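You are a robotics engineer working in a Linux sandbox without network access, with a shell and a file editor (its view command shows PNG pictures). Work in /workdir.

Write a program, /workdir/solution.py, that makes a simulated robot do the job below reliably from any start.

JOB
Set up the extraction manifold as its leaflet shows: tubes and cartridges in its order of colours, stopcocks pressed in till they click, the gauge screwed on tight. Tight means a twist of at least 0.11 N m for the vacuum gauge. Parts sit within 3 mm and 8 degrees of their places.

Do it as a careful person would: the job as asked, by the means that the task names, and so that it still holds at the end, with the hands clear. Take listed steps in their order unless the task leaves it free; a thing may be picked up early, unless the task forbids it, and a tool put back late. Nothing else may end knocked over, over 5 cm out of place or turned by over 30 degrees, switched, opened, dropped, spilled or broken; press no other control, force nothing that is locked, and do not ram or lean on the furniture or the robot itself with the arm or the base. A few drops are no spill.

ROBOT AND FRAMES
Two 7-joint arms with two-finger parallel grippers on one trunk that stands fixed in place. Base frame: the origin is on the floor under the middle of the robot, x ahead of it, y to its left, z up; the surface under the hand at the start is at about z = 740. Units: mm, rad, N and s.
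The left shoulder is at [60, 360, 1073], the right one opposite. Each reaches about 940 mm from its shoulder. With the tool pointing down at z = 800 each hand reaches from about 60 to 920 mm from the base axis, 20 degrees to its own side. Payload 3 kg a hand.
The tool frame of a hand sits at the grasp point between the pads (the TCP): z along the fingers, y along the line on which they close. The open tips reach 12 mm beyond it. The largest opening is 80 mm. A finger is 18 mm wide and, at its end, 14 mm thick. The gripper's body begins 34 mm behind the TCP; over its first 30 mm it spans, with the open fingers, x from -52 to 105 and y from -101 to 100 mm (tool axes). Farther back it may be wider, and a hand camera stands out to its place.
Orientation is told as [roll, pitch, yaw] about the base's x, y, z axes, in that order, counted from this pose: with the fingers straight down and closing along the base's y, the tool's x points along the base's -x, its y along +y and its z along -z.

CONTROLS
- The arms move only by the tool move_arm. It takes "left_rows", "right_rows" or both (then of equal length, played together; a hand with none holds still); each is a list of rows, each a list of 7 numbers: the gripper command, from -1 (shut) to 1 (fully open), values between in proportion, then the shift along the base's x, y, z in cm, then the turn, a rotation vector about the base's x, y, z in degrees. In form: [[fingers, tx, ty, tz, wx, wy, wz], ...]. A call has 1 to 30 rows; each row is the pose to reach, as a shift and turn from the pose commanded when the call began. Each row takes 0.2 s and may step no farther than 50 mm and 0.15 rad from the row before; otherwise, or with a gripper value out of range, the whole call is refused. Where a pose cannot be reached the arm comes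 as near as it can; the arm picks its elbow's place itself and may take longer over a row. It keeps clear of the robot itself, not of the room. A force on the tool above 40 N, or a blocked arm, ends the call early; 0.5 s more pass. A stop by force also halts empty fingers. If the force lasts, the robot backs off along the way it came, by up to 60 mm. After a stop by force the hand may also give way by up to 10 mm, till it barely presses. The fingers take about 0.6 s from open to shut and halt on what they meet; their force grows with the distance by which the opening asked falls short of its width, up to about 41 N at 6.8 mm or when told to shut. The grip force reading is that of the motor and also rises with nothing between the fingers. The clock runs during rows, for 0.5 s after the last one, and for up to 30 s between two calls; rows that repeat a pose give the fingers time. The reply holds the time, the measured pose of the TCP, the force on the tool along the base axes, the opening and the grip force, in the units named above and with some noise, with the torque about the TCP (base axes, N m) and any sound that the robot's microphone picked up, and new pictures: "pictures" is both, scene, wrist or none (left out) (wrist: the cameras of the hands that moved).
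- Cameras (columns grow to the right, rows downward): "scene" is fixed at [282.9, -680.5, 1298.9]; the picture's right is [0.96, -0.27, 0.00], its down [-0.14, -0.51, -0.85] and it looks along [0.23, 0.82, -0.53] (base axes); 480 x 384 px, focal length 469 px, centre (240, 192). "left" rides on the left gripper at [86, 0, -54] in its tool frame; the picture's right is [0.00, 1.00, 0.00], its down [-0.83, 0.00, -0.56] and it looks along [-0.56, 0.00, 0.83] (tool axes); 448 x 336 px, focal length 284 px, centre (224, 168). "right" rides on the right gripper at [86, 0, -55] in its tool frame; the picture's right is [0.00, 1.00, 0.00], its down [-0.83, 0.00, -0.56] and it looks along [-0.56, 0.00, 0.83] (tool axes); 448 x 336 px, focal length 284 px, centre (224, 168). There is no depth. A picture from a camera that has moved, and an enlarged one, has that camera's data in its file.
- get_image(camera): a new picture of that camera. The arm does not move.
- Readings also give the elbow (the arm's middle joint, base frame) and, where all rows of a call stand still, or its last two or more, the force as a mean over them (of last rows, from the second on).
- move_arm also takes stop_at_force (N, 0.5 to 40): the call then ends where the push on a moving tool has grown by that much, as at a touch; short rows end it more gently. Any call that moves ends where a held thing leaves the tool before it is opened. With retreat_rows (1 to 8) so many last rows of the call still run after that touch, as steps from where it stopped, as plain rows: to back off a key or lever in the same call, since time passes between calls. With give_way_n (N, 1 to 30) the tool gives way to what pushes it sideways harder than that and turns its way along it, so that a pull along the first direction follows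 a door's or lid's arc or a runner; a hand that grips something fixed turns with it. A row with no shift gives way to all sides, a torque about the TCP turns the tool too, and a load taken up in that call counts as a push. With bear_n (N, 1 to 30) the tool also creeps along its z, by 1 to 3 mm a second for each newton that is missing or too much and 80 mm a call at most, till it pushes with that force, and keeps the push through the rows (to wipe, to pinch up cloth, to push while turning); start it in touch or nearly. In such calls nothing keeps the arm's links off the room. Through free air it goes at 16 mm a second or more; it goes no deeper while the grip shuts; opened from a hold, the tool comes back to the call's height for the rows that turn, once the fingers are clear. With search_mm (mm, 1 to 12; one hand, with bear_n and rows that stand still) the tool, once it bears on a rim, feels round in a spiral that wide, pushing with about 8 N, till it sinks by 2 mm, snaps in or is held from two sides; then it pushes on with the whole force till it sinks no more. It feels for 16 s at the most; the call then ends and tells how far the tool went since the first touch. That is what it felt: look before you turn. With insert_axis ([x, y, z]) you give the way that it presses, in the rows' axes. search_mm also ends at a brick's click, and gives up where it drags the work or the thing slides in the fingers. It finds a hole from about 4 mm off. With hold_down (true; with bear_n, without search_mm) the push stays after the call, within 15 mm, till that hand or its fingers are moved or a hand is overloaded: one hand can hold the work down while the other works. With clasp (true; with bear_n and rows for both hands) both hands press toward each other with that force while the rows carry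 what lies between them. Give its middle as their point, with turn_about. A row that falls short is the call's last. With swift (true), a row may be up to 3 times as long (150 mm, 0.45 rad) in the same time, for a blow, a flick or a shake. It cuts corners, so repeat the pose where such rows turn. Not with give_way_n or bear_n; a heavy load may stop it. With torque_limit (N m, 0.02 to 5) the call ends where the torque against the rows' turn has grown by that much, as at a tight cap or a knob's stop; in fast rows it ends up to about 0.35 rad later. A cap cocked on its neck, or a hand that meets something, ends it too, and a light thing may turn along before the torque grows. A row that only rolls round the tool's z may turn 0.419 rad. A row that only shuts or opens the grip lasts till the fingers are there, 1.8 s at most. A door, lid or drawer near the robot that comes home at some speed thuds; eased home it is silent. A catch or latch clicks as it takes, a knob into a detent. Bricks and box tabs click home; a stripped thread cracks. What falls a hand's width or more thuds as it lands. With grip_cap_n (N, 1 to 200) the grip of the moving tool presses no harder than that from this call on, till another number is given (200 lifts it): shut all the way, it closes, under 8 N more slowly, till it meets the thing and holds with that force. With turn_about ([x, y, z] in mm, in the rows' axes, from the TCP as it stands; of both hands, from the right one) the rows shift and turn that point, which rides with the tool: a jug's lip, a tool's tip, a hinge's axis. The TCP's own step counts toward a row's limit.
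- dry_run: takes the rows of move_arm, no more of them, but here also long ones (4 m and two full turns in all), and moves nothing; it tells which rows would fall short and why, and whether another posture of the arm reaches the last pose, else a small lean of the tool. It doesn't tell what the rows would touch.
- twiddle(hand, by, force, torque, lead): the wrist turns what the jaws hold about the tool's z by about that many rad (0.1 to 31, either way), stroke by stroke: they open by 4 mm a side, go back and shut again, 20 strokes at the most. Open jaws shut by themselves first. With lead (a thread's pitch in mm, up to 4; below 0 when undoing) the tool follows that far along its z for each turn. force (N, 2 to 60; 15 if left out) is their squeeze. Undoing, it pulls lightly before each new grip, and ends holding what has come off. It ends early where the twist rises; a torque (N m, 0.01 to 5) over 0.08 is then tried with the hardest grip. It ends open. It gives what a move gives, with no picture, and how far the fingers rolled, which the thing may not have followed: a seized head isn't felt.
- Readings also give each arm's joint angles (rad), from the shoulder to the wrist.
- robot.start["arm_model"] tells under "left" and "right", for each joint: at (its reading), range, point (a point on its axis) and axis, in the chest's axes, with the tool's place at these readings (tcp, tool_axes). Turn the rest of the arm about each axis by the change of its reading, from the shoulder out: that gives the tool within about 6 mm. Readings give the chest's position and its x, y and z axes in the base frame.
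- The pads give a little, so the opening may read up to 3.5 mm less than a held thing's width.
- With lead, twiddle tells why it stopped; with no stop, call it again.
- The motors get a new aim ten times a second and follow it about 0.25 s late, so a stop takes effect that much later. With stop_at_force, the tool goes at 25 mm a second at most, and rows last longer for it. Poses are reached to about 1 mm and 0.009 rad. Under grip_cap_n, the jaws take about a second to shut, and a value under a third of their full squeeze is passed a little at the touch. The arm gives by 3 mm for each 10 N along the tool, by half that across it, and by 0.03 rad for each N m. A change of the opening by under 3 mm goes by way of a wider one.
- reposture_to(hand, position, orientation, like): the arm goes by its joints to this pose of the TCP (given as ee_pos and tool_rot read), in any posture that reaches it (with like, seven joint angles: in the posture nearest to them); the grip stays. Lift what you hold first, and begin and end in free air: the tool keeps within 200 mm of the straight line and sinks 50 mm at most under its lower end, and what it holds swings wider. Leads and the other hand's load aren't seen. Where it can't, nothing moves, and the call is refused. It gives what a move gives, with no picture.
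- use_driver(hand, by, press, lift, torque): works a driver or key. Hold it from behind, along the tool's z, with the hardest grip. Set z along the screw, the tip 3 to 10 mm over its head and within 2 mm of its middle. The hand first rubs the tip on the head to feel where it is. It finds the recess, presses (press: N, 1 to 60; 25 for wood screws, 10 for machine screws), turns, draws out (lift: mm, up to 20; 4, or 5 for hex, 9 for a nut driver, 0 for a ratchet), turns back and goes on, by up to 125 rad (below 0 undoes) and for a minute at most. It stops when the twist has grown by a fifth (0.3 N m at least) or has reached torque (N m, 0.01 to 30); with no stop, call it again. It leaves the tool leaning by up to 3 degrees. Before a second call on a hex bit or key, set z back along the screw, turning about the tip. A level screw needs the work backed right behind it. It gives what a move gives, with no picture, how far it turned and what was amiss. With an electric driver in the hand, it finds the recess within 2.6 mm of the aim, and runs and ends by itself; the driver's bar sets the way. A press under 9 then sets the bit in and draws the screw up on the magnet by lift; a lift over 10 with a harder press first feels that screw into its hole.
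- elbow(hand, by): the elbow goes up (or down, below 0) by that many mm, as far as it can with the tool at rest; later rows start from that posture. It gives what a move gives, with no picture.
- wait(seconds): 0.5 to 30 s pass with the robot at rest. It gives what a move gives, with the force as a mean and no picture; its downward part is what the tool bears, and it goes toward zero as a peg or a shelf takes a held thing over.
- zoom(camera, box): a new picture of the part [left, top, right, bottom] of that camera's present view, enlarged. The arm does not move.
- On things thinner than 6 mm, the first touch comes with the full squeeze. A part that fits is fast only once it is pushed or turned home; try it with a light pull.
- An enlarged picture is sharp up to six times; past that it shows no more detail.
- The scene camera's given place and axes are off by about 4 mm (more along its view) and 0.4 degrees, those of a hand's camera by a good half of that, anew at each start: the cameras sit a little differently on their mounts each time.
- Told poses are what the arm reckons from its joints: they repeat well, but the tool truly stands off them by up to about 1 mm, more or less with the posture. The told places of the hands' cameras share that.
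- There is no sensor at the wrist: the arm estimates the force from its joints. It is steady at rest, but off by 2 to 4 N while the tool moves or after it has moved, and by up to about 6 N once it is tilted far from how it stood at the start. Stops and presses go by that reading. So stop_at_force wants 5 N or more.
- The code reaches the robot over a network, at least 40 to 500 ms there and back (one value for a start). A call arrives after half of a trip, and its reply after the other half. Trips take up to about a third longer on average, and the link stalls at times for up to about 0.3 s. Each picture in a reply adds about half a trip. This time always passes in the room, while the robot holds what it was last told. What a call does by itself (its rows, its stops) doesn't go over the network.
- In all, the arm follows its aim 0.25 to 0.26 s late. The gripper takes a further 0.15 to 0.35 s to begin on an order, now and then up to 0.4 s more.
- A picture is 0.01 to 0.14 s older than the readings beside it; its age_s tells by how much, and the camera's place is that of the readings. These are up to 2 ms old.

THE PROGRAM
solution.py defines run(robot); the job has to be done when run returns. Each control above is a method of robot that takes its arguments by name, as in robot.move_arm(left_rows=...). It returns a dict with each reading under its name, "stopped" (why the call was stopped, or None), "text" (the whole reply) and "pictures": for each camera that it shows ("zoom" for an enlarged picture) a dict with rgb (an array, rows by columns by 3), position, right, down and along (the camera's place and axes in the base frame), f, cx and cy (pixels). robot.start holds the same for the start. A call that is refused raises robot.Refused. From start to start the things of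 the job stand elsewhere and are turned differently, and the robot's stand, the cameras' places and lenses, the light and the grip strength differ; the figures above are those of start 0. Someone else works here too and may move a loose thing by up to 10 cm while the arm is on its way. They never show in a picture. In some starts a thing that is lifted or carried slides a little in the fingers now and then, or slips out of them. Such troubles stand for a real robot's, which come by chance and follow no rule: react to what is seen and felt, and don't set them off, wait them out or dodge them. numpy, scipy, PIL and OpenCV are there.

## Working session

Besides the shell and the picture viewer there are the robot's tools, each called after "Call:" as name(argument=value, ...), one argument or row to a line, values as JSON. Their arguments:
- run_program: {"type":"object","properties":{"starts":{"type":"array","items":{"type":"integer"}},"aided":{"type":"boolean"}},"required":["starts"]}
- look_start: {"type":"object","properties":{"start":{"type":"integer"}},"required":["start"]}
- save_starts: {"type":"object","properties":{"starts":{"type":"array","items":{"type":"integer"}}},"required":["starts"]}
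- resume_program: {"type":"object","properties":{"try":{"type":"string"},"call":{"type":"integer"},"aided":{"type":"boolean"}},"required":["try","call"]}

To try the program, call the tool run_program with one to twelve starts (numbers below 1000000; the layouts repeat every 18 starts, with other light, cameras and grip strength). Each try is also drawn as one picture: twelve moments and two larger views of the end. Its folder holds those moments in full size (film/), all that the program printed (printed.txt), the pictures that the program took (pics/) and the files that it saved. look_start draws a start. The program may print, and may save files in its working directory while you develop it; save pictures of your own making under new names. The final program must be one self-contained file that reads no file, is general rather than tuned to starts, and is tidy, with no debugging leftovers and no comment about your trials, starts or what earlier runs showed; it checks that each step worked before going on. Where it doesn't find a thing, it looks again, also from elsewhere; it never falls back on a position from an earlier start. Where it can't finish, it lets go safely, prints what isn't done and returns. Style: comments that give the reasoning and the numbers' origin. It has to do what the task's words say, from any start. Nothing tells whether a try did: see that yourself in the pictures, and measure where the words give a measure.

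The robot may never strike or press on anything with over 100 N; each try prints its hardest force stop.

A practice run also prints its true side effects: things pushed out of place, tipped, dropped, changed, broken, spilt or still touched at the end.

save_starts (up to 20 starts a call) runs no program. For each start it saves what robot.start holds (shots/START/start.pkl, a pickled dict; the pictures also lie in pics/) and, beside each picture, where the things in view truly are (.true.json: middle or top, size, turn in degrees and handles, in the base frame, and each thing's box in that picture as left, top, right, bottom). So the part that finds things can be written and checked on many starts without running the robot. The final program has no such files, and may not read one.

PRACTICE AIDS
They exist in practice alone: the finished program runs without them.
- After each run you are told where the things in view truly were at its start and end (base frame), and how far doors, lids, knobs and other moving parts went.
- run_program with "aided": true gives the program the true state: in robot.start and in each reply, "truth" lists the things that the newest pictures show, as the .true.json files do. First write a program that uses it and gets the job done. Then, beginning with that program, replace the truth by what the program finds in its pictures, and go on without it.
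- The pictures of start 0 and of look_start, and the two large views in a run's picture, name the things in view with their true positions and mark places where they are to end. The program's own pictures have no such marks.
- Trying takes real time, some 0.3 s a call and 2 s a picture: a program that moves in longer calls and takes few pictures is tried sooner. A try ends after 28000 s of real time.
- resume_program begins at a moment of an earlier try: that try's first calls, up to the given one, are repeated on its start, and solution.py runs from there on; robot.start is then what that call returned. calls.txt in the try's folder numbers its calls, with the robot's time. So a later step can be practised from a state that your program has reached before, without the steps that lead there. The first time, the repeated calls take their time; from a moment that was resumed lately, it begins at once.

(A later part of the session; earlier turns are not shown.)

```bash
cd /workdir; cat src/e_bench.py src/f_mover.py
```

```text
# --------------------------------------------------------------------------------------------------
# What stands on the bench, and how a hand gets to it
# --------------------------------------------------------------------------------------------------

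# For the parts that may lie on their side: the barrel's radius, the stretch of it that the pads may
# hold, and where along it they should be for the part to be stood up.
BARRELS = {'stopcock': (7.0, (0, 25), (18, 23)), 'cartridge': (7.8, (0, 64), (42, 52)),
           'tube': (8.0, (0, 100), (78, 92))}


class Thing:
    def __init__(self, kind, shape, colour=None):
        self.kind, self.shape, self.colour = kind, shape, colour
        self.name = f'{colour} {kind}' if colour else kind
        self.T = None                   # its pose, as long as that is known
        self.last = None                # where it was when it was lost
        self.source = None              # the pose from which it was last lifted
        self.placed = False
        self.propped = False            # whether it has come to rest tilted, on or against something
        self.slender = kind in BARRELS
        self.bulk = TANK_BULK if shape is TANK else shape.solids
        self.skin = np.concatenate([solid.skin(2.5 if self.slender else 8) for solid in self.bulk])
        # The point on its axis about which it is looked for and turned: the middle of what shows best.
        self.core = Z * {'stopcock': 12.5, 'cartridge': 39, 'tube': 75, 'carrier': 53}.get(kind, 0)

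    @property
    def upright(self):
        return angle(self.T[:3, 2], Z) < 25

    @property
    def from_hole(self):
        return self.slender and self.source is not None and angle(self.source[:3, 2], Z) < 25

    @property
    def middle(self):
        return carry(self.T, self.core)

    def points(self, margin=0.0):
        """Points that enclose it with a margin."""
        return np.concatenate([carry(self.T, self.skin) + margin * way for way in (X, Y, Z, -X, -Y, -Z)])

    def solids(self):
        return [] if self.T is None else [solid.at(self.T) for solid in self.bulk]

    def attitudes(self):
        """How it may be turned after a fall, in steps of 12 degrees: anyhow if it is slender, else tipped a little."""
        tips = [about(about(Z, way) @ X, tilt) for tilt in range(0, 181 if self.slender else 37, 12)
                for way in np.arange(0, 360, 12 / max(np.sin(np.radians(tilt)), 0.01))]
        if not self.slender:
            return [tip @ self.T[:3, :3] for tip in tips]
        return [tip @ about(Z, roll) for tip in tips for roll in range(0, 360, 360 if self.colour else 60)]

    def lose(self):
        if self.T is not None:
            self.T, self.last, self.placed, self.propped = None, self.middle, False, False


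class Room:
    """The obstacles and the floors under them as they stand at one moment."""

    def __init__(self, solids, floors):
        self.solids, self.floors, self.reliefs = solids, floors, {}

    def relief(self, margin, over_floor=None):
        over_floor = margin if over_floor is None else over_floor
        if (margin, over_floor) not in self.reliefs:
            solids = [solid.grown(margin) for solid in self.solids] + [solid.grown(over_floor) for solid in self.floors]
            self.reliefs[margin, over_floor] = Relief(solids, TABLE + over_floor)
        return self.reliefs[margin, over_floor]


class Bench:
    def __init__(self):
        self.tray, self.leaflet = Thing('tray', TRAY), Thing('leaflet', LEAFLET)
        self.tank, self.carrier = Thing('tank', TANK), Thing('carrier', CARRIER)
        self.lid, self.gauge = Thing('lid', LID), Thing('gauge', GAUGE)
        self.tubes = [Thing('tube', TUBES[colour], colour) for colour in COLOURS]
        self.stopcocks = [Thing('stopcock', STOPCOCK) for _ in PLACES]
        self.cartridges = [Thing('cartridge', CARTRIDGES[colour], colour) for colour in COLOURS]
        self.parts = [self.carrier, *self.tubes, self.lid, *self.stopcocks, *self.cartridges, self.gauge]
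        self.order = None               # the leaflet's colours, from left to right
        self.home = self.berth = None   # the pose in which the tank belongs, and the one that it is bound for

    def room(self, but=(), finished=False):
        """The room without some things; if `finished`, with the whole manifold, and with the tank's way."""
        things = [thing for thing in (self.leaflet, self.tank, *self.parts) if thing not in but]
        solids = self.tray.solids()[5:] + [solid for thing in things for solid in thing.solids()]
        if finished:
            way = [self.berth + share * (self.tank.T - self.berth) for share in (0, 1 / 3, 2 / 3)]
            solids += [solid.at(self.home) for solid in MANIFOLD_BULK]
            solids += [solid.at(T) for T in way for solid in TANK_BULK if self.berth is not self.home]
        return Room(solids, self.tray.solids()[:5])

    def mounted(self):
        return [part for part in self.parts if part.placed]

    def stand_tank(self, T):
        """Takes note that the tank, with all that is in it, stands in this pose."""
        change = T @ inverse(self.tank.T)
        for thing in (self.tank, *self.mounted()):
            thing.T = change @ thing.T

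    def coloured(self):
        """The solids of all known things that have strong colours."""
        return [solid for thing in (self.leaflet, *self.tubes, *self.stopcocks, *self.cartridges)
                for solid in thing.solids()] + self.tank.solids()[1:]

    def scattered(self):
        """The small parts that are known to lie about."""
        return [part for part in self.parts if part.T is not None and not part.placed
                and (part is self.gauge or part.slender and not part.upright)]

    def ground(self, points):
        """The height of what a part would lie on at these points: table, tray, rim or the closed lid."""
        heights = np.full(np.shape(points)[:-1], TABLE)
        for solid in self.tray.solids()[:5] + self.lid.solids()[:self.lid.placed]:
            enter, leave = solid.span(points * (X + Y), Z)
            heights = np.where(enter < leave, np.maximum(heights, leave), heights)
        return heights

    def level(self, points, axis=None):
        """Whether the ground is equally high under the points."""
        return np.ptp(self.ground(points), axis=axis) < 1

    def resting(self, part, T):
        """The pose of a lying part once it has sunk and tipped until its middle is as low as the ground allows."""
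        rods = [solid for solid in part.bulk if solid.round]
        stations = np.concatenate([solid.T[2, 3] + solid.half[2] * np.linspace(-1, 1, 12) for solid in rods])
        balance = (stations.min() + stations.max()) / 2
        middle, way = carry(T, balance * Z), unit(T[:3, 2] * (X + Y))
        ground = self.ground(middle + np.outer(stations - balance, way))
        ground[ground > self.ground(middle) + 10] = TABLE           # beside the lid, not on it
        slopes = np.radians(np.arange(-40, 40.1, 0.4))
        least = ground + np.repeat([solid.half[0] for solid in rods], 12)
        heights = (least - np.outer(slopes, stations - balance)).max(1)
        k = (heights + 0.01 * np.abs(slopes)).argmin()
        R = about(np.cross(way, Z), np.degrees(slopes[k] - np.arcsin(T[2, 2]))) @ T[:3, :3]
        return pose(np.r_[middle[:2], heights[k]] - balance * R[:, 2], R)

    def lying_poses(self, part, point):
        """The ways in which a slender part may lie at this point.

        A stopcock rolls till its handle touches, 16 degrees under the level, on either side.
        """
        for yaw, roll in itertools.product(range(0, 360, 10), (74, -74) if part.kind == 'stopcock' else (0,)):
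            R = about(Z, yaw) @ about(Y, 90) @ about(Z, roll)
            yield self.resting(part, pose(point - R @ part.core, R))


def from_tank(T, point):
    """How far a hand that reaches down to the point is from the tank, if that stands in this pose."""
    return min(solid.distance(carry(inverse(T), point + 60 * Z)) for solid in TANK_BULK)


def swept(solids, ways, points):
    """For each of the ways, whether solids that go along it run into the points, or come within 8 mm of them."""
    hits = np.zeros(len(ways), bool)
    for solid, margin in itertools.product(solids, (0, 8)):
        enter, leave = solid.grown(margin).span(points[:, None], -ways)
        hits |= ((0 < enter) & (enter < leave) & (enter < 1)).any(0)
    return hits


class Grasps:
    """Ways to take a thing: tool poses, the thing's pose in the tool once the pads have squared it up,
    the widths that the fingers must pass and that they shut on, and a cost for each way."""

    def __init__(self, tools, grips, widths, shut, costs):
        self.tools, self.grips, self.widths, self.shut, self.costs = (
            tools, grips, *np.broadcast_arrays(widths, shut, costs))

    def __len__(self):
        return len(self.tools)

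    def ranks(self):
        """The numbers of those that can be made, the cheapest first."""
        return np.argsort(self.costs)[:np.isfinite(self.costs).sum()]

    def __getitem__(self, which):
        return Grasps(self.tools[which], self.grips[which], self.widths[which], self.shut[which], self.costs[which])


def poses(places, turns):
    T = np.tile(np.eye(4), (len(turns), 1, 1))
    T[:, :3, 3], T[:, :3, :3] = places, turns
    return T


def turned(order, *degrees):
    return Rotation.from_euler(order, np.column_stack(degrees), degrees=True).as_matrix()


def spun(T, step):
    """The pose, turned about its own z in these steps."""
    return T @ poses(0, turned('Z', np.arange(0, 360, step)))


# How a standing thing is held: the TCP's height on it, how far the hand may lean back and forth, and the
# thing's width at each of the hand's yaws (at 0 the fingers close along its y). The first yaw is the
# steadiest. The pads stay over a stopcock's handle, and the camera must still see the gauge's dial.
HOLDS = {'carrier': (108, (-25, 25), {90: 14, 0: 14}), 'lid': (35.5, (-25, 25), {0: 14, 90: 42}),
         'tank': (118, (-15, 15), {90: 8}), 'stopcock': (25, (-8, 8), {90: 14}),
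         'tube': (99, (-15, 15), dict.fromkeys(range(90, 270, 30), 16)),
         'gauge': (33, (-15, 25), dict.fromkeys(range(0, 180, 15), 40))}


def top_grasps(thing, x=0.0):
    """Grasps from above on a standing thing, this far from its axis."""
    height, (least, most), widths = HOLDS[thing.kind]
    yaw, width, lean = np.transpose([(yaw + flip, width, lean) for yaw, width in widths.items() for flip in (0, 180)
                                     for lean in (0, -8, 8, -15, 15, -25, 25) if least <= lean <= most])
    local = poses((x, 0, height), turned('ZY', yaw, lean) @ DOWN)
    costs = np.abs(lean) / 10 + 3 * (yaw % 180 != yaw[0]) * (thing.kind != 'gauge')
    # A tube is round, so however it is taken, its x is from then on counted along the pads' way.
    held = poses((x, 0, height), turned('ZY', 0 * yaw + 90, lean) @ DOWN) if thing.kind == 'tube' else local
    return Grasps(thing.T @ local, np.linalg.inv(held), width, width, costs)


PAD = box((-9.5, 9.5), (-99, 99), (-6, 12.7))           # all that lies between the pads, with 0.5 mm to spare
FINGER = box((-9.5, 9.5), (-99, 99), (-34, 12.7))


def side_grasps(thing, to_stand, settings):
    """Grasps on a lying part: fit to stand it up with, or else just to shift it with.

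    A grasp is skewed about the upright, leans toward the part's top, has a station along the part and
    goes aside of it, is rolled about it, stays short of the full depth, and may be turned round. In a
    skewed one the part swings square to the pads as they shut, unless they meet its two ends.
    """
    radius, stretch, _ = BARRELS[thing.kind]
    skew, lean, station, aside, roll, short, flip = settings.T
    skew, flip = skew.clip(-90, 90), 180 * (flip > 0)
    axis = thing.T[:3, 2]
    across = unit(np.cross(Z, axis))
    lying = np.column_stack([axis, across, np.cross(axis, across)])
    # The pad is 18 by 17.7 mm with its middle 3.35 mm past the TCP. Its lowest corner goes 5.5 mm under the axis.
    height = 9 * np.abs(np.sin(np.radians(lean))) + 8.85 * np.cos(np.radians(lean)) - 5.5 + short

    def tools(skews, asides):
        rolled = lying @ turned('ZX', skews, roll)
        turns = rolled @ turned('YZ', lean, flip) @ DOWN
        middle = station[:, None] * axis + asides[:, None] * rolled[..., 0] + height[:, None] * rolled[..., 2]
        return poses(thing.T[:3, 3] + middle - 3.35 * turns[..., 2], turns)

    taken, grips = tools(skew, aside), np.linalg.inv(tools(0 * skew, 0 * aside)) @ thing.T
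    # The fingers are centred on all that they must pass on their way down.
    skin = riding(np.linalg.inv(taken) @ thing.T, thing.skin)
    enter, leave = FINGER.span(skin, -taken[:, None, 2, :3] * (1, 0, 1))
    low, high = (sign * np.where((enter < leave) & (leave > 0), sign * skin[..., 1], 0).max(1) for sign in (-1, 1))
    taken[:, :3, 3] += taken[:, :3, 1] * (low + high)[:, None] / 2
    ticks = np.arange(stretch[0] + 0.5, stretch[1])[:, None] * Z
    inside = [-PAD.distance(riding(T, ticks)) for T in (grips, np.linalg.inv(taken) @ thing.T)]
    held = (np.array(inside) > 0.5).sum(2).min(0)           # mm of the barrel between the pads
    costs = np.abs(roll) / 10 + short / 2 + np.abs(aside) / 6 + np.maximum(13 - held, 0) / 3
    sound = held >= 7
    if to_stand:
        squared = riding(grips, thing.skin)
        sound &= ~((PAD.distance(squared) < 0) & (np.abs(squared[..., 1]) > radius + 0.3)).any(1)
        costs += np.abs(skew) / 6 + np.abs(lean - 40) / 20          # the more it leans, the less the hand tilts later
    else:
        costs += np.abs(skew) / 25 + np.abs(lean) / 40 + np.abs(station - np.mean(stretch)) / 15
    if thing.kind != 'stopcock':
        # A long part shoots out of pads that meet it askew at an end. It is taken well within its
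        # barrel, or else by both ends with its axis safely inside the pads.
        within = np.abs(station - np.mean(stretch)) < np.ptp(stretch) / 2 - 8 - 0.35 * np.abs(skew)
        sound &= (np.abs(skew) < 45) & within | (np.abs(skew) > 86) & (inside[1].min(1) > 3)
    return Grasps(taken, grips, high - low, 2 * radius, np.where(sound, costs, np.inf))


def fingers_free(relief, tools, gaps):
    free, gaps = np.zeros(len(tools), bool), np.ceil(gaps)
    for gap in np.unique(gaps):
        free[gaps == gap] = relief.rise(tools[gaps == gap], finger_skin(gap)) < 0
    return free


SLACKS = (5.0, 3.0, 1.5, 0.7)           # mm to spare on either side of a finger; the arm misses a pose by up to 1


def roomy(room, grasps):
    """The grasps, opened as wide as the room allows and costing the more the tighter that is."""
    slacks = np.zeros(len(grasps))
    hopeful = np.flatnonzero(grasps.costs < np.inf)
    hopeful = hopeful[room.relief(SLACKS[-1], 0.8).rise(grasps.tools[hopeful], finger_skin(16)[::7]) < 0]
    hopeful = hopeful[room.relief(4).rise(grasps.tools[hopeful], HAND) < 0]
    for slack in SLACKS:
        left = hopeful[(slacks[hopeful] == 0) & (grasps.widths[hopeful] + 2 * slack <= 80)]
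        for share in (1, 0.66, 0.33, 0):            # all along the fingers' way as they shut
            gaps = share * (grasps.widths[left] + 2 * slack) + (1 - share) * grasps.shut[left]
            left = left[fingers_free(room.relief(slack, 0.8), grasps.tools[left], gaps)]
        slacks[left] = slack
    costs = np.where(slacks > 0, grasps.costs + 7.5 / np.maximum(slacks, SLACKS[-1]), np.inf)
    return Grasps(grasps.tools, grasps.grips, grasps.widths + 2 * slacks, grasps.shut, costs)


def lying_grasps(thing, to_stand, room, seed):
    """Random side grasps. In a tight spot few of them have room, so more are tried near the best of those."""
    _, stretch, stations = BARRELS[thing.kind]
    # For each setting its range, and the share of grasps that leave it at zero.
    if to_stand:        # with the camera over the tip, so that it shows the tip going in
        ranges = (-16, 16, 0.6), (-4, 48, 0), (*stations, 0), (0, 0, 0), (-18, 18, 0.5), (0, 3, 0.6), (0, 0, 0)
    else:               # a tenth each are square to the part and along it
        ranges = (-110, 110, 0.1), (-48, 48, 0.2), (*stretch, 0), (-6, 6, 0.5), (-18, 18, 0.5), (0, 3, 0.6), (-1, 1, 0)
    (low, high, plain), random, size = np.transpose(ranges), np.random.default_rng(seed), (1200 if to_stand else 6000, 7)
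    settings = random.uniform(low, high, size) * (random.random(size) >= plain)
    for _ in range(3):
        grasps = roomy(room, side_grasps(thing, to_stand, settings))
        settings = settings[grasps.ranks()]
        if not len(settings) or grasps.costs.min() < 3.5:
            break
        steps = random.normal(0, (3, 6, 2, 1, 3, 0.7, 0), (1200, 7)) * (random.random((1200, 7)) < 0.6)
        settings = np.r_[settings[:600], np.clip(np.resize(settings[:20], steps.shape) + steps, low, high)]
    return grasps


def strain(arm, tools, room):
    """A cost for each tool pose: none where the arm is at ease and on its own side, infinite where it
    cannot take the pose, or not 40 mm above it, or not with its forearm clear."""
    if not len(tools):
        return np.zeros(0)
    joints, margin = arm.solve(tools)
    margin = np.minimum(margin, arm.solve(pose(40 * Z) @ tools, joints)[1])
    forearm = arm.forearm(joints)
    free, wide = ((room.relief(gap, 15).under(forearm) < forearm[..., 2]).all(1) for gap in (15, 40))
    # Reaching 75 degrees across, as seen from its shoulder, an arm meets the other one.
    ways = np.stack([tools[:, :3, 3], forearm[:, 0]]) - arm.pivots[1]
    across = np.degrees(np.arctan2(-arm.side * ways[..., 1], ways[..., 0])).max(0)
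    # With the sixth joint near zero the fifth and the last one line up, and must spin for small moves.
    twist = 3 * np.maximum(np.abs(joints[:, 4]) - 1.6, 0) + 4 * np.maximum(0.7 - joints[:, 5], 0)
    costs = 10 * np.maximum(0.4 - margin, 0) + np.maximum(across - 35, 0) / 15 + twist + 2 * ~wide
    for goal in arm.balked:
        costs += [5 * (apart(goal, tool) < 100) for tool in tools]
    return np.where(free & (margin > 0.06) & (np.abs(joints[:, 4]) < 2.2) & (across < 62), costs, np.inf)


def route(arm, goal, relief, points):
    """Tool poses that lead up, across and down to the goal, no higher than the relief demands.

    The tool turns as it would if the joints went straight to their goal, so that none runs into its
    end. If the arm cannot do that along a straight line, the tool also bends its way as they would
    have it. Returns None if the arm cannot follow either.
    """
    end = arm.solve([goal])[0][0]
    way = goal[:3, 3] - arm.tool[:3, 3]
    count = 4 * int(max(np.linalg.norm(way) / 44, np.abs(end - arm.joints)[[0, 4, 5, 6]].sum() / 0.2) + 1)
    shares = np.linspace(0, 1, count + 1)[:, None]
    joints = arm.joints + shares * (end - arm.joints)
    bent = arm.kinematics(joints)[0]
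    straight = poses(arm.tool[:3, 3] + shares * way, bent[:, :3, :3])
    if arm.off(pose(arm.tool[:3, 3], goal[:3, :3])) < 60:
        turn = rotvec(goal[:3, :3] @ arm.tool[:3, :3].T)
        straight[:, :3, :3] = Rotation.from_rotvec(shares * turn).as_matrix() @ arm.tool[:3, :3]
    for path in (straight, bent):
        path[0], path[-1] = arm.tool, goal
        rise = relief.rise(path, points)
        needed = maximum_filter1d(np.where(rise > 0, path[:, 2, 3] + rise, 0), 9)       # every fourth pose is a row
        heights = np.maximum(path[:, 2, 3], needed)
        path[:, 2, 3] = np.minimum(np.maximum.accumulate(heights), np.maximum.accumulate(heights[::-1])[::-1])
        if (arm.solve(path[4::4], joints[4::4])[1] > 0.01).all():
            return [*path[::4], goal]
    return None


# --------------------------------------------------------------------------------------------------
# Getting about: one arm works at a time, and the other one waits at its own side
# --------------------------------------------------------------------------------------------------

HIGH = 1130.0           # a tool at this height is clear of everything; the leaflet reaches to 1005


class Mover:
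    def __init__(self, robot, bench):
        self.bench, self.arms, self.parked = bench, (Arm(robot, 'left'), Arm(robot, 'right')), set()

    def glide(self, arm, goal, opening=None):
        """Takes the tool to a pose, from above and with 12 mm to spare on the way. Returns whether it got there."""
        points = [HAND, finger_skin(arm.gap), finger_skin(opening or arm.gap)]
        points = np.concatenate(points + ([carry(arm.grip, arm.load.skin)] if arm.load else []))
        path = route(arm, goal, self.bench.room([arm.load]).relief(12), points)
        if path and arm.move(*path, opening=opening):
            raise Trouble(f'the {arm.name} hand was stopped on its way: {arm.reply["stopped"]}')
        return arm.off(goal) < 8

    def retire(self, arm):
        """Takes the tool to its waiting place; if the joints are wound up for that, then by a swing in free air."""
        waiting = pose((330, 560 * arm.side, HIGH), DOWN)
        if not self.glide(arm, waiting):
            arm.move(pose((*arm.tool[:2, 3], max(arm.tool[2, 3], HIGH)), arm.tool[:3, :3]))
            arm.swing(waiting, arm.solve([waiting])[0][0])

    def go(self, arm, goal, opening=None):
        if not self.glide(arm, goal, opening):
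            self.retire(arm)
            if not self.glide(arm, goal, opening):
                arm.balked.append(goal)
                raise Trouble(f'the {arm.name} hand cannot get where it should')

    def park(self, arm):
        if arm not in self.parked:
            self.retire(arm)
            self.parked.add(arm)

    def travel(self, arm, goal, opening=None):
        for other in self.arms:
            if other is not arm:
                self.park(other)
        self.parked.discard(arm)
        self.go(arm, goal, opening)
        arm.lift_elbow()

    def handiest(self, tools, room):
        """The arm that takes one of these tool poses most easily, and that pose."""
        costs = np.array([strain(arm, tools, room) + [arm.off(tool) / 200 for tool in tools] for arm in self.arms])
        if not np.isfinite(costs).any():
            raise Trouble('no hand can get there')
        which, k = np.unravel_index(costs.argmin(), costs.shape)
        return self.arms[which], tools[k]

    def vantage(self, point, distance, way=-Z):
        """Takes a camera to look at a point along that way, or leaning forward from it. Returns its arm."""
        room, points = self.bench.room(), np.concatenate([HAND, finger_skin(80)])
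        for lean in (0, 0.25, 0.5):
            along = unit(way + lean * X)
            tools = spun(pose(point - distance * along, axes(along, Y)), 30) @ inverse(MOUNT)
            try:
                arm, tool = self.handiest(tools[room.relief(20).rise(tools, points) < 0], room)
            except Trouble:
                continue
            self.travel(arm, tool)
            return arm
        raise Trouble('no hand can get there to look')
```

```bash
cd /workdir; cat src/c_things.py src/d_arm.py; cat devlog.py; cat lg.sh; ls runs | tail -30
```

```text
# --------------------------------------------------------------------------------------------------
# The kit's parts, as measured in enlarged pictures. Each stands upright on its own origin; the long
# ones lie along y, with the tank's front toward -x and its valve toward -y.
# --------------------------------------------------------------------------------------------------

TABLE = 740.0                           # as told
TRAY_DEPTH, RIM_HEIGHT = 6.0, 3.0       # the tray's floor over the table, and its rim over the floor
TANK_TOP, WALL = 133.0, 40.5            # its height, and x of the middle of its long walls
PLUG, LID_TOP = 7.0, 19.3               # how deep the lid goes into the tank, and where its ports begin
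PLACES = (69.0, 29.0, -29.0, -69.0)     # y of the carrier's holes and the lid's ports, left to right
# The floors of the holes on the tray: in the rack that holds the tubes, and in the empty block before it.
RACK_PLACES = np.array([(60.0, y - 261, 0) for y in (63, 21, -21, -63)])
BLOCK_PLACES = RACK_PLACES + (-95, 0, 0)
COLOURS = {'red': (0, 1, 0), 'yellow': (0, 0, 1), 'green': (0, -1, 0), 'blue': (0, 0, -1)}     # as changes


def rectangle(x, y, z):
    return [(x[0], y[0], z), (x[1], y[0], z), (x[1], y[1], z), (x[0], y[1], z)]


def make_tray():
    """The tray with its three racks; the origin is on its floor where the tank stands."""
    shape = Shape()
    x, y = (-205, 115), (-358, 342)
    shape.polygon(rectangle(x, y, RIM_HEIGHT / 2), DARK, step=12)
    shape.solids.append(box(x, y, (-TRAY_DEPTH, 0)))
    for k, inward in ((0, 5), (1, -5)):
        shape.solids.append(box((x[k], x[k] + inward), y, (0, RIM_HEIGHT)))
        shape.solids.append(box(x, (y[k], y[k] + inward), (0, RIM_HEIGHT)))
    for middle, half_x, half_y, top in ((60, 16, 79, 26), (-35, 16, 79, 30), (-125, 10, 73, 11)):
        shape.block(box((middle - half_x, middle + half_x), (-261 - half_y, -261 + half_y), (0, top)), BRIGHT, 1, 6)
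    for x, y, _ in BLOCK_PLACES:
        shape.circle(np.array([x, y, 30]), 8.7, DARK, 10)
    return shape


def make_tank():
    shape = Shape()
    glass = (0.5, -3, 0)                # a little lighter and greener than what lies behind it; faint, so tripled
    shape.boxes.append((box((-44, 44), (-98, 98), (2.5, TANK_TOP)), glass, 1.5, 3))
    for x, y in itertools.product((-30, 30), (-80, 80)):
        shape.circle(np.array([x, y, 2.5]), 8, DARK, 16)
    shape.block(box((-11, 11), (-156, -130), (48, 71.5)), COLOURS['yellow'], 1.5)
    return shape


# Glass hides nothing, so the tank's bulk is kept apart from its shape: body, valve, pipe and spout.
TANK_BULK = [box((-44, 44), (-98, 98), (0, TANK_TOP)), box((-11, 11), (-156, -130), (48, 71.5)),
             rod((0, -143, 70), (0, -143, 82), 5), rod((0, -130, 60), (0, -98, 60), 6),
             rod((0, -143, 60), (38, -143, 60), 5)]


# The finished manifold adds the lid, and over it the row of stopcocks and cartridges.
MANIFOLD_BULK = [*TANK_BULK, box((-44, 44), (-98, 98), (0, 146)), box((-17, 11), (-80, 80), (0, 238))]


def make_lid():
    shape = Shape()
    shape.block(box((-44, 44), (-98, 98), (PLUG, LID_TOP)), BRIGHT, 1, 4)
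    shape.solids += [box((-37, 37), (-91, 91), (0, PLUG)), box((-21, 21), (-7, 7), (LID_TOP, 43))]
    return shape


def make_carrier():
    shape = Shape()
    shape.block(box((-20, 20), (-88, 88), (50, 56)), BRIGHT, 1, 4)
    shape.block(box((-34, 34), (-88, 88), (0, 3.4)), BRIGHT, 0.5, 4)
    shape.solids += [box((-7, 7), (-7, 7), (3.4, 112))]
    for y in PLACES:
        shape.circle(np.array([0, y, 56]), 8.9, DARK, 20)
    return shape


def make_gauge():
    shape = Shape()
    shape.solids += [rod(11 * Z, 32 * Z, 20), rod(0 * Z, 11 * Z, 9)]
    shape.circle(32 * Z, 17.5, BRIGHT, 48)
    return shape


def make_tube(colour):
    shape = Shape()
    shape.barrel(54, 97.9, 8.1, COLOURS[colour], (True, False))
    shape.band(97.9, 8.1, -1, COLOURS[colour], 48)
    shape.barrel(97.9, 100, 8, ANY, (False, True), 1)
    shape.barrel(0.7, 54, 8, ANY, (True, False), 3)         # clear glass, which shows faintly
    return shape


def make_stopcock():
    """The origin is at the shoulder over the tip, and the handle points along x."""
    shape = Shape()
    shape.barrel(0, 25, 7, COLOURS['yellow'], step=1)
    shape.barrel(-8.8, 0, 2.2, COLOURS['yellow'], (True, False), 1)
    shape.block(box((5, 16.8), (-2.3, 2.3), (3.1, 9.9)), (-0.3, -1, -0.3), 0.5, 0.6)
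    return shape


def make_cartridge(colour):
    """The origin is at the shoulder over the tip."""
    shape = Shape()
    shape.barrel(18, 60, 7.8, COLOURS[colour], (False, False))
    shape.band(18, 7.8, 1, COLOURS[colour])
    shape.band(60, 7.8, -1, COLOURS[colour])
    shape.barrel(0, 18, 7.75, ANY, (True, False), 1.2)
    shape.barrel(64, 66, 10.5, ANY)
    shape.barrel(-9.8, 0, 2.2, ANY, (True, False), 0.8)
    shape.solids.append(rod(60 * Z, 64 * Z, 7.75))
    return shape


def on_board(u, v):
    """A point of the leaflet, u to the right of its middle and v up its 30 degree slope."""
    u, v = np.broadcast_arrays(u, v)
    return np.stack([0.5 * v, -u, 3 + 0.866 * v], -1)


# Where the leaflet's third picture draws the tubes, from the left to the valve, and a bare patch of its paper.
DRAWN_TUBES = [on_board(u + np.tile((-1, 0, 1), 3), v + np.repeat((-3, 0, 3), 3))
               for u, v in ((23.5, 240), (35, 238), (52, 234), (63.5, 231))]
BARE_PAPER = on_board(np.linspace(10, 80, 8), 184)


def make_leaflet():
    """The origin is on the table under the middle of the board's foot. It is known by its dark prints."""
    shape, face = Shape(), np.array([-0.866, 0, 0.5])
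    tank = np.array([(-192, 200), (-192, 236), (-180, 248), (-125, 235), (-125, 199), (-137, 187.5)])
    for corners in (tank, tank + (100.5, 0), tank + (201, 0), [(-195, 277), (124, 277), (124, 296), (-195, 296)],
                    [(8, 15), (147, 15), (147, 77), (8, 77)],
                    [(-138, 27), (-138, 58), (-128, 66), (-78, 57), (-78, 27), (-88, 17)]):
        shape.polygon(on_board(*np.transpose(corners)), DARK, face, 8)
    shape.solids.append(Solid(pose(on_board(0, 151) - 4 * face, axes(on_board(0, 1) - 3 * Z, face)), (3, 212, 153)))
    shape.solids.append(box((20, 160), (-150, 150), (0, 30)))       # its foot plate
    return shape


TRAY, TANK, LID, CARRIER, GAUGE, STOPCOCK, LEAFLET = (
    make_tray(), make_tank(), make_lid(), make_carrier(), make_gauge(), make_stopcock(), make_leaflet())
TUBES = {colour: make_tube(colour) for colour in COLOURS}
CARTRIDGES = {colour: make_cartridge(colour) for colour in COLOURS}


# How each colour leans on the two colour differences of `tones`.
HUES = {'red': unit((1, 0.5)), 'yellow': unit((0.3, 1)), 'green': unit((-1, 0.15)), 'blue': unit((-0.3, -1)),
        'teal': unit((-1, -0.55))}


def hue(tone, name):
    """How strongly these tones have that colour; nothing if they are over 25 degrees off it."""
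    along = tone[..., 1:] @ HUES[name]
    return np.where(along > 0.9 * np.linalg.norm(tone[..., 1:], axis=-1), along, 0)


def colour_order(patches):
    """The colours that four patches of tones show, or None unless each of the four is there once.

    Labels measure 0.3 to 0.9 and greys under 0.1.
    """
    amounts = np.array([[hue(patch, name).mean() for name in COLOURS] for patch in patches])
    names = [list(COLOURS)[k] for k in amounts.argmax(1)]
    return names if len(set(names)) == 4 and amounts.max(1).min() > 0.1 else None


def colour_map(view, kind, height):
    """How much each place at about this height has the colour of a label or of a stopcock; from 1 on it counts."""
    tone, scale = view.tones.copy(), view.scale(height)
    if kind == 'stopcock':
        # Its teal handle is small and its beige body pale, so both are taken against their surroundings.
        small = cv2.resize(np.clip(128 + 255 * tone, 0, 255).astype(np.uint8), None, fx=scale / 4, fy=scale / 4)
        tone -= (cv2.resize(cv2.medianBlur(small, 17), tone.shape[1::-1]) - np.float32(128)) / 255
        beige = hue(tone, 'yellow')
        amount = (2 * hue(tone, 'teal') + np.where(beige < 0.3, beige, 0)) / 0.06
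    else:
        amount = hue(tone, kind) / 0.2
    return cv2.GaussianBlur((amount * view.clear).astype(np.float32), (0, 0), 5 / scale)


def spots(view, kind, height, screens=()):
    """The places at this height that have that colour, the clearest first."""
    amount = colour_map(view, kind, height)
    peaks = (amount > 1) & (amount >= cv2.dilate(amount, np.ones((int(22 / view.scale(height)) | 1,) * 2)))
    pixels = np.argwhere(peaks)[np.argsort(-amount[peaks]), ::-1] + 0.5
    points = view.point(pixels, height)
    return points[view.shows(points, screens)]


# --------------------------------------------------------------------------------------------------
# An arm: its hand's bulk, its reach, its moves and its camera
# --------------------------------------------------------------------------------------------------

# The hand camera in the tool frame, as told; its axes are right, down and along.
MOUNT = pose((86, 0, -54.5), axes((-0.5625, 0, 0.8268), Y))
POSTURE = np.array([0.3, 0.0, 0.0, 2.0, 0.0, 1.2, 0.0])        # elbow up, all joints far from their ends


def fingers(gap):
    """Pad, slanted shank and root of both fingers, in the tool frame."""
    solids = []
    for side in (-1, 1):
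        for x, inner, outer, z in ((9, 0, 15, (-5.5, 12.2)), (10, 7, 21, (-15, -5.5)), (10.5, 10, 26.5, (-34, -15))):
            solids.append(box((-x, x), (side * (gap / 2 + inner), side * (gap / 2 + outer)), z))
    return solids


def finger_skin(gap):
    """Points on both fingers. The shank slants out from 16 to 26.5 mm and is set back behind the pad."""
    points = []
    for z in (12.2, 9, 6, 3, 0, -3, -5.5, -6, -9, -12, -15, -19, -23, -28, -34):
        half, inner, outer = (9, 0, 15) if z >= -5.5 else (10.5, 7, np.interp(-z, (5.5, 23), (16, 26.5)))
        grid = np.stack(np.meshgrid(np.linspace(-half, half, 7), np.linspace(inner, outer, 6) + gap / 2, z), -1)
        points += [grid.reshape(-1, 3)] if z > 12 else [grid[[0, -1]].reshape(-1, 3), grid[:, [0, -1]].reshape(-1, 3)]
    points = np.concatenate(points)
    return np.concatenate([points, points * (1, -1, 1)])


def finger_edges(gap):
    """Those edges of the dark finger ends that the hand's own camera sees."""
    shape = Shape()
    for side in (-1, 1):
        y = side * (gap / 2 + np.array([2.0, 2.5, 7.5, 8.4, 9.0, 9.72]))
        shape.line((8.75, y[5], -5), (8.75, y[5], 7), -side * Y, DARK, step=0.6)
        shape.line((7.3, y[1], 11.09), (7.3, y[4], 11.09), -Z, DARK, step=0.5)
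        shape.line((-8.75, y[0], -5.4), (-8.75, y[2], -5.4), Z, DARK, step=0.5)
        shape.line((-7.5, y[3], -5.4), (7.5, y[3], -5.4), -side * Y, DARK, step=1)
    return shape


# The rest of the hand, measured in pictures that one hand took of the other: its body, the box at its
# side, the camera and its stalk, then the flange, the guiding grip and the wrist.
HAND = np.concatenate([solid.skin(step) for solid, step in (
    (box((-19, 19), (-102, 102), (-60, -34)), 9), (box((-32, 32), (-104, 104), (-112, -60)), 13),
    (box((-53, -30), (-18, 18), (-82, -44)), 9), (Solid(pose((95.5, 0, -66.5), MOUNT[:3, :3]), (12.5, 14, 12.5)), 9),
    (rod((30, 0, -95), (85, 0, -72), 8), 10), (rod((0, 0, -110), (0, 0, -170), 46), 18),
    (rod((0, 0, -135), (-66, 66, -135), 26), 18), (rod((0, 0, -170), (0, 0, -280), 62), 22))])


class Trouble(Exception):
    """A step did not go as planned."""


class Arm:
    def __init__(self, robot, name):
        self.robot, self.name, self.side = robot, name, 1 if name == 'left' else -1
        model = robot.start['arm_model'][name]
        chest = pose(robot.start['chest position'], np.transpose(robot.start['chest axes']))
        self.model_joints, self.limits = np.array(model['at']), np.array(model['range'])
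        self.pivots, self.hinges = carry(chest, model['point']), np.array(model['axis']) @ chest[:3, :3].T
        self.model_tool = chest @ pose(model['tcp'], np.transpose(model['tool_axes']))
        self.length = self.stretch(POSTURE + np.outer(np.linspace(-2, 0, 41), np.eye(7)[3])).max()
        self.mount, self.white = MOUNT, np.full(3, 210.0)
        self.lens = robot.start['pictures'][name]
        self.opening = 80.0
        self.load, self.grip = None, None       # what the hand holds, and that thing's pose in the tool frame
        self.balked = []                        # tool poses that the arm has failed to get to
        self.clicks = 0                         # stopcocks heard to snap in, less those heard to pop loose
        self.note(robot.start)

    def note(self, reply):
        """Takes in the robot's reply."""
        self.reply = reply
        turn = Rotation.from_euler('xyz', reply[self.name + '_tool_rot']).as_matrix()
        self.tool = pose(reply[self.name + '_ee_pos'], turn @ DOWN)
        self.joints = np.array(reply[self.name + '_joint angles'])
        self.gap = reply[self.name + '_finger_gap']
        self.listen(reply)
        if self.load:
            self.load.T = self.tool @ self.grip
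            if self.gap < 3 or 'left the tool' in (reply['stopped'] or ''):         # the thinnest hold reads 6
                thing, self.load = self.load, None
                thing.lose()
                raise Trouble(f'the {thing.name} slipped out of the fingers')

    def listen(self, reply):
        sounds = re.findall(r'\w+', ' '.join(re.findall(r'^heard.*', reply['text'], re.MULTILINE)))
        self.clicks += sounds.count('snap') - sounds.count('pop')
        return reply

    def kinematics(self, joints):
        """Tool poses, Jacobians, and the joints' places and axes, for rows of joint angles."""
        T = np.tile(np.eye(4), (len(joints), 1, 1))
        hinges, pivots = [], []
        for k in range(7):
            hinges.append(T[:, :3, :3] @ self.hinges[k])
            pivots.append(T[:, :3, :3] @ self.pivots[k] + T[:, :3, 3])
            step = np.tile(np.eye(4), (len(joints), 1, 1))
            step[:, :3, :3] = Rotation.from_rotvec(
                np.outer(joints[:, k] - self.model_joints[k], self.hinges[k])).as_matrix()
            step[:, :3, 3] = self.pivots[k] - step[:, :3, :3] @ self.pivots[k]
            T = T @ step
        T = T @ self.model_tool
        hinges, pivots = np.stack(hinges, 2), np.stack(pivots, 2)
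        return T, np.concatenate([np.cross(hinges, T[:, :3, 3:] - pivots, axis=1), 300 * hinges], 1), pivots, hinges

    def stretch(self, joints):
        """How far the wrist is from the shoulder."""
        pivots = self.kinematics(joints)[2]
        return np.linalg.norm(pivots[:, :, 5] - pivots[:, :, 1], axis=1)

    def solve(self, goals, seed=POSTURE):
        """Joint angles for these tool poses, and how far each set stays from the joints' ends (rad).

        Damped least squares, with a radian counted as 300 mm. The last joint turns freely and is
        brought into its range at the end. The stretched arm is an end too, 150 mm short of it
        counting as a radian. Where a pose is out of reach the margin is negative.
        """
        goals = np.asarray(goals)
        joints = np.broadcast_to(seed, (len(goals), 7)).copy()
        low, high = self.limits[:6].T
        for k in range(40):
            T, J = self.kinematics(joints)[:2]
            turn = Rotation.from_matrix(goals[:, :3, :3] @ T[:, :3, :3].transpose(0, 2, 1)).as_rotvec()
            miss = np.concatenate([goals[:, :3, 3] - T[:, :3, 3], 300 * turn], 1)
            ease = np.zeros_like(joints)
            if k < 30:
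                ease[:, :6] = (np.maximum(low + 0.5 - joints[:, :6], 0) - np.maximum(joints[:, :6] - high + 0.5, 0)) / 2
                ease[:, 2] -= 0.1 * joints[:, 2]
            rest = miss - np.einsum('nij,nj->ni', J, ease)
            push = np.linalg.solve(J @ J.transpose(0, 2, 1) + 20.0 ** 2 * np.eye(6), rest[..., None])
            step = ease + (J.transpose(0, 2, 1) @ push)[..., 0]
            joints += step / np.maximum(np.abs(step[:, :6]).max(1, keepdims=True) / 0.3, 1)
            joints[:, :6] = np.clip(joints[:, :6], low, high)
        middle = self.limits[6].mean()
        joints[:, 6] = middle + wrapped(joints[:, 6] - middle, 2 * np.pi)
        margin = np.minimum(joints - self.limits[:, 0], self.limits[:, 1] - joints).min(1)
        margin = np.minimum(margin, (self.length - self.stretch(joints)) / 150)
        return joints, np.where(np.linalg.norm(miss, axis=1) < 1, margin, -1.0)

    def forearm(self, joints):
        """Points along the underside of the forearm, from the wrist on, for rows of joint angles.

        It is 65 mm in radius. Its last half has a cheek of 45 mm radius that stands 85 mm toward the other arm.
        """
        _, _, pivots, hinges = self.kinematics(joints)
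        wrist, elbow, outward = (v[:, None, None] for v in (pivots[..., 5], pivots[..., 3], self.side * hinges[..., 5]))
        middle = wrist + np.linspace(0, 1, 16)[:, None, None] * (elbow - wrist)
        under = unit([-Z, X - Z, -X - Z, Y - Z, -Y - Z, X, Y, -X, -Y])
        cheek = middle[:, :9] - 85 * outward
        return np.concatenate([middle + 65 * under, cheek + 45 * under], 1).reshape(len(joints), -1, 3)

    def lift_elbow(self):
        """The arm picks its elbow's place itself and may let it sink to one side, but the plans count on a high one."""
        planned, actual = self.kinematics(np.r_[self.solve([self.tool])[0], [self.joints]])[2][:, 2, 3]
        if planned > actual + 20:
            self.note(self.robot.elbow(hand=self.name, by=float(planned - actual)))

    def rows(self, poses):
        """Rows to these poses, counted from where the tool stands."""
        return [[self.opening / 40 - 1, *(T[:3, 3] - self.tool[:3, 3]) / 10,
                 *np.degrees(rotvec(T[:3, :3] @ self.tool[:3, :3].T))] for T in poses]

    def move(self, *goals, step=45.0, opening=None, hold=0, **options):
        """Straight moves through the goals. Returns why the arm was stopped, or None."""
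        if opening is not None:
            self.opening = float(min(opening, 80))
        poses, last = [], self.tool
        for goal in goals:
            shift, turn = goal[:3, 3] - last[:3, 3], rotvec(goal[:3, :3] @ last[:3, :3].T)
            count = int(max(np.linalg.norm(shift) / step, np.linalg.norm(turn) / 0.135)) + 1
            poses += [nudged(last, np.r_[shift, np.degrees(turn)] * k / count, last[:3, 3])
                      for k in range(1, count + 1)]
            last = goal
        poses += [last] * hold
        # 23 rows turn by less than half a turn, which keeps the rotation vectors unambiguous.
        for k in range(0, len(poses), 23):
            self.note(self.robot.move_arm(**{self.name + '_rows': self.rows(poses[k:k + 23])}, **options))
            if self.reply['stopped']:
                return self.reply['stopped']
        return None

    def swing(self, goal, joints):
        """Goes by the joints, in free air."""
        turn = Rotation.from_matrix(goal[:3, :3] @ DOWN).as_euler('xyz')
        self.note(self.robot.reposture_to(hand=self.name, position=goal[:3, 3].tolist(), orientation=turn.tolist(),
                                          like=joints.tolist()))

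    def off(self, goal):
        return apart(self.tool, goal)

    def calibrate(self, pictures):
        """Finds how the camera truly sits on its mount from where it shows the open fingers."""
        views = [View(picture, MOUNT, np.full(3, np.percentile(picture['rgb'], 95))) for picture in pictures]
        T, _ = fit(finger_edges(self.gap), pose(), views, 7, (3, 3, 3, 0.25, 0.25, 0.25), pivot=MOUNT[:3, 3], rounds=4)
        self.mount = inverse(T) @ MOUNT

    def view(self, picture):
        return View(picture, self.tool @ self.mount, self.white, [s.at(self.tool) for s in fingers(self.gap)])

    def picture(self):
        return self.listen(self.robot.get_image(camera=self.name))['pictures'][self.name]

    def look(self, points=None):
        """A picture from this hand, enlarged to the points if there are any."""
        if points is None:
            return self.view(self.picture())
        size = np.array(self.lens['rgb'].shape[1::-1], float)
        pixels = self.view(self.lens).pixels(points)
        half = size / 2 * np.clip((np.ptp(pixels, axis=0) / size).max(), 1 / 6, 1)      # sharp up to six times
        middle = np.clip((pixels.max(0) + pixels.min(0)) / 2, half, size - half)
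        zoom = self.robot.zoom(camera=self.name, box=np.r_[middle - half, middle + half].tolist())
        return self.view(self.listen(zoom)['pictures']['zoom'])


# ---- development only ----
import pickle as _pickle, time as _time, base64 as _b64, traceback as _tb
np.set_printoptions(suppress=True, precision=2, linewidth=220)
class D: drop=(); picks={}; done=(); calls=0; last=0; t=0; truth=[]; pics=0; state=None; skip=(); t0=_time.process_time(); out=None; bench=None
def log(*a):
    if D.out is None: D.out=open('log.txt','w')
    print(f'[{D.calls} {D.t:.0f}s]',*a,file=D.out,flush=True)
def keep(name, *things): _pickle.dump(things, open(name + '.pkl', 'wb'))
def vdump(v): return dict(rgb=v.rgb, f=v.f, cx=v.centre[0], cy=v.centre[1], camera=v.camera, clear=v.clear)
def extra(r): return [l[:110] for l in r['text'].split('\n') if l and not l.startswith(('left', 'right', 'chest', 'time', 'picture', 'zoom', 'stops so', 'hardest', 'fingers rolled', 'strokes'))]
def say(a, what=''):
    log(f"{what} {a.name} p{a.tool[:3,3].round(1)} z{a.tool[:3,2].round(2)} F{a.reply[a.name+'_contact_force']} gap {a.gap} gf {a.reply[a.name+'_grasp_force']}")
class Spy:
    def __init__(s,r): s.r=r; s.start=r.start; s.Refused=r.Refused
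    def __getattr__(s,n):
        def f(*a,**k):
            r=getattr(s.r,n)(*a,**k); D.calls+=1
            if n!='zoom': D.last=D.calls
            if n in('zoom','get_image'): D.pics+=1
            D.t=r.get('time',D.t); D.truth=r.get('truth') or D.truth
            if n not in('zoom','get_image') and extra(r): log('     !',n,extra(r))
            return r
        return f
_C={'stopcock':(5,0,8),'cartridge':(0,0,28),'tank':(0,-29,66),'lid':(0,0,21.5),'carrier':(0,0,56),'gauge':(0,0,16),'tube':(0,0,50)}
def vs(thing,T=None):
    T=thing.T if T is None else T
    if T is None: return 'None'
    c=carry(T,_C[thing.kind]); key={'tube':'collection'}.get(thing.kind,thing.kind); L=[t for t in D.truth if key in t['name']]
    s=f'at {c.round(0)} tilt {angle(T[:3,2],Z):.0f}'
    if L:
        t=min(L,key=lambda t:np.linalg.norm(t['centre']-c)); s+=f" ERR {(c-t['centre']).round(1)} ttilt {t['tilt']}"
        if thing.kind in('tank','lid','carrier'): s+=f" dyaw {wrapped(heading(T[:3,1])-t['yaw'],180):.1f}"
    return s
def wrap(cls,name):
    def deco(g):
        f=getattr(cls,name); setattr(cls,name,lambda self,*a,**k:g(f,self,*a,**k))
    return deco
_fit=fit; _shares=[]
def fit(*a,**k):
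    T,q=_fit(*a,**k); _shares.append(round(q,2)); return T,q
def _views(tag,thing,views,T0):
    keep(f'v{D.calls:04d}_{tag}',thing.kind,thing.colour,T0,thing.T,[vdump(v) for v in views],[(a.white,a.tool,a.grip) for a in D.arms],[(s.T,s.half,s.round) for s in D.bench.room([thing]).solids])
@wrap(Eyes,'measure')
def _(f,self,thing,views,*a):
    T0=thing.T; _shares.clear()
    if thing.slender and not (thing.upright or thing.propped): return f(self,thing,views,*a)
    r=f(self,thing,views,*a); _views('measure',thing,views,T0)
    log(f'  measure {thing.name} {_shares} moved {(thing.T-T0)[:3,3].round(1)} {np.degrees(rotvec(thing.T[:3,:3]@T0[:3,:3].T)).round(0)}',vs(thing)); return r
@wrap(Eyes,'locate')
def _(f,self,thing,view,point):
    _shares.clear(); r=f(self,thing,view,point); _views('locate',thing,[view],pose(point)); log(f'  locate {thing.name} {_shares[1::2]} {r} p {point.round(0)}',vs(thing)); return r
@wrap(Eyes,'examine')
def _(f,self,thing,point):
    global fit
    V=[]; g=fit
    def fit(sh,T,views,*a,**k): V[:]=views; return g(sh,T,views,*a,**k)
    _shares.clear(); T0=thing.T
    try: r=f(self,thing,point)
    finally: fit=g
    _views('examine',thing,V,pose(point)); keep(f'v{D.calls:04d}_truth',D.truth); log(f'  EXAMINE {thing.name} {_shares[1::2]} {r} p {point.round(0)}',vs(thing),'propped' if thing.propped else ''); return r
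@wrap(Eyes,'measure_grip')
def _(f,self,arm,socket=None):
    th=arm.load; T0=th.T; S0=socket and socket.T; _shares.clear(); look=arm.look; V=[]
    arm.look=lambda *a:(V.append(look(*a)),V[-1])[1]
    r=f(self,arm,socket); del arm.look; _views('grip',th,V,T0); R=arm.tool[:3,:3].T
    log(f'  grip {th.name} {_shares} slid {(R@(carry(th.T,th.core)-carry(T0,th.core))).round(1)} {np.degrees(R@rotvec(th.T[:3,:3]@T0[:3,:3].T)).round(0)}',vs(th),f'socket {(socket.T-S0)[:3,3].round(1)} '+vs(socket) if socket else '')
    return r
@wrap(Hands,'plan')
def _(f,self,thing,seat=None,arm=None,room=None):
    p=f(self,thing,seat,arm,room)
    if arm and p.arm: g=p.grasp; log(f'  grasp {thing.name} {arm.name} cost {p.cost:.1f} toolz {g.tools[0][:3,2].round(2)} w {g.widths[0]:.0f} axis {g.grips[0][:3,2].round(2)} at {g.grips[0][:3,3].round(1)}')
    return p
@wrap(Hands,'take')
def _(f,self,thing,*a,**k):
    log('PICK',thing.name); return f(self,thing,*a,**k)
@wrap(Hands,'pick')
def _(f,self,thing,*a,**k):
    r=f(self,thing,*a,**k); say(r[0],'  holds'); arm=r[0]
    key=thing.kind+('2' if thing.kind=='stopcock' and thing.from_hole else ''); D.picks[key]=D.picks.get(key,0)+1
    for kk,n,dz in D.drop:
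        if (kk,n)==(key,D.picks[key]):
            log('TEST DROP',thing.name,dz); arm.move(shifted(arm.tool,(dz-45)*Z),step=12); arm.load=None
            arm.move(arm.tool,opening=arm.gap+7,hold=3); arm.move(shifted(arm.tool,(110-dz)*Z),step=15); arm.load=thing; arm.move(arm.tool,opening=0,hold=4)
    return r
@wrap(Hands,'lower')
def _(f,self,arm,place,force,step):
    th=arm.load; r=f(self,arm,place,force,step); say(arm,f'  lower {th.name} off {(th.T-place)[:3,3].round(1)}'); return r
@wrap(Hands,'shift')
def _(f,self,part,*a):
    log('SHIFT',part.name); return f(self,part,*a)
@wrap(Arm,'lift_elbow')
def _(f,self):
    n=D.calls; j=self.joints; T=self.tool; f(self)
    if D.calls>n: log('  ELBOW',self.name,'planned/before/after z',self.kinematics(np.r_[self.solve([T])[0],[j],[self.joints]])[2][:,2,3].round(),self.joints.round(1),'tool off',round(apart(T,self.tool),1))
@wrap(Arm,'swing')
def _(f,self,*a):
    log('  swing',self.name); return f(self,*a)
_print=print
def print(*a,**k):
    if 'file' not in k and str(a[0]).startswith(('Trouble','Stopping')):
        s=_tb.format_exc().strip(); log('TROUBLE',s.split('\n')[-1] if 'Trouble' in s.split('\n')[-1] else s)
    _print(*a,**k)
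@wrap(Hands,'let_go')
def _(f,self,arm,*a):
    if arm.load is None: say(arm,'  dragged')
    return f(self,arm,*a)
def _things(b): return [b.tray,b.leaflet,b.tank,*b.parts]
@wrap(Job,'attempt')
def _(f,self,step,*a):
    b=self.bench; name=step.__name__; key=(name,)+tuple(getattr(x,'colour',x) for x in a if not isinstance(x,(dict,list,np.ndarray)))
    if name in D.skip or key in D.done: return None
    if name not in('move_tank','drag'):
        keep(f'state{D.last:04d}',dict(things=[(t.T,t.last,t.placed) for t in _things(b)],order=b.order,home=b.home,seed=self.hands.seed,done=self.done,
            arms=[(x.mount,x.white,x.opening,x in self.mover.parked,x.clicks) for x in self.mover.arms],calls=D.last))
    log('STEP',*key,*[x[:3,3].round() for x in a if isinstance(x,np.ndarray) and x.ndim==2],f'state{D.last} cpu {_time.process_time()-D.t0:.0f} pics {D.pics}')
    f(self,step,*a)
    if name in('sink_carrier','stand_tube','close_lid'): self.done[key]=None
@wrap(Job,'clear_round_tank')
def _(f,self):
    if not self.bench.lid.placed and 'cleared' not in self.done: f(self); self.done['cleared']=None
@wrap(Job,'do')
def _(f,self):
    try: f(self)
    except Exception: log(_tb.format_exc()); raise
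@wrap(Hands,'press')
def _(f,self,top):
    log('PRESS',top.round()); return f(self,top)
@wrap(Job,'review')
def _(f,self):
    log('REVIEW'); return f(self)
@wrap(Job,'__init__')
def _(f,self,robot):
    if D.state:
        r=robot.get_image(camera='left'); robot.start=dict(robot.start,pictures={'left':r['pictures']['left'],'right':robot.get_image(camera='right')['pictures']['right']})
    f(self,robot); self.done={}; D.bench=self.bench; D.arms=self.mover.arms
    if D.state:
        s=_pickle.loads(_b64.b64decode(D.state))[0]; b=self.bench
        for t,x in zip(_things(b),s['things']): t.T,t.last,t.placed=x
        b.order,b.home,self.hands.seed,self.done=s['order'],s['home'],s['seed'],s['done']; b.berth=b.home; D.calls+=s['calls']; D.done=set(self.done)
        for a,x in zip(self.mover.arms,s['arms']):
            a.mount,a.white,a.opening=x[:3]; a.clicks=x[4]
            if x[3]: self.mover.parked.add(a)
        self.eyes.survey=lambda:None
_run=run
def run(robot):
    try: _run(Spy(robot))
    except Exception: log(_tb.format_exc()); print(_tb.format_exc()[-700:])
    print(f'robot {D.t:.0f}s cpu {_time.process_time()-D.t0:.0f}s calls {D.calls} pics {D.pics}')
#!/bin/bash
# lg.sh run start from to : log lines between call numbers
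awk -v a=$3 -v b=$4 '{ if (match($0,/^\[[0-9]+/)) n=substr($0,2,RLENGTH-1)+0; if(n>=a&&n<=b) print }' /workdir/runs/$1_start$2/log.txt | sed -E 's/ +/ /g; s/! move_arm \["?.?stopped in row ([0-9]+) \((left|right) hand\): the force on the tool changed by as much as was asked[^]]*(, .heard[^]]*)?\]/touch \1\3/; s/; the commanded pose is now the measured one//; s/\[ /[/g; s/ \]/]/g; s/<run_path>.Trouble: //; s/np.float64//g' | cut -c1-${5:-220}
023_start23
023_start26
023_start31
023_start39
023_start40
023_start42
023_start52
024_start23
025_start54
025_start55
025_start57
025_start58
025_start59
025_start61
025_start63
025_start64
025_start65
025_start68
025_start69
025_start71
026_start54
027_start0
027_start1
027_start6
027_start7
027_start9
028_start1
028_start10
028_start13
028_start7
```

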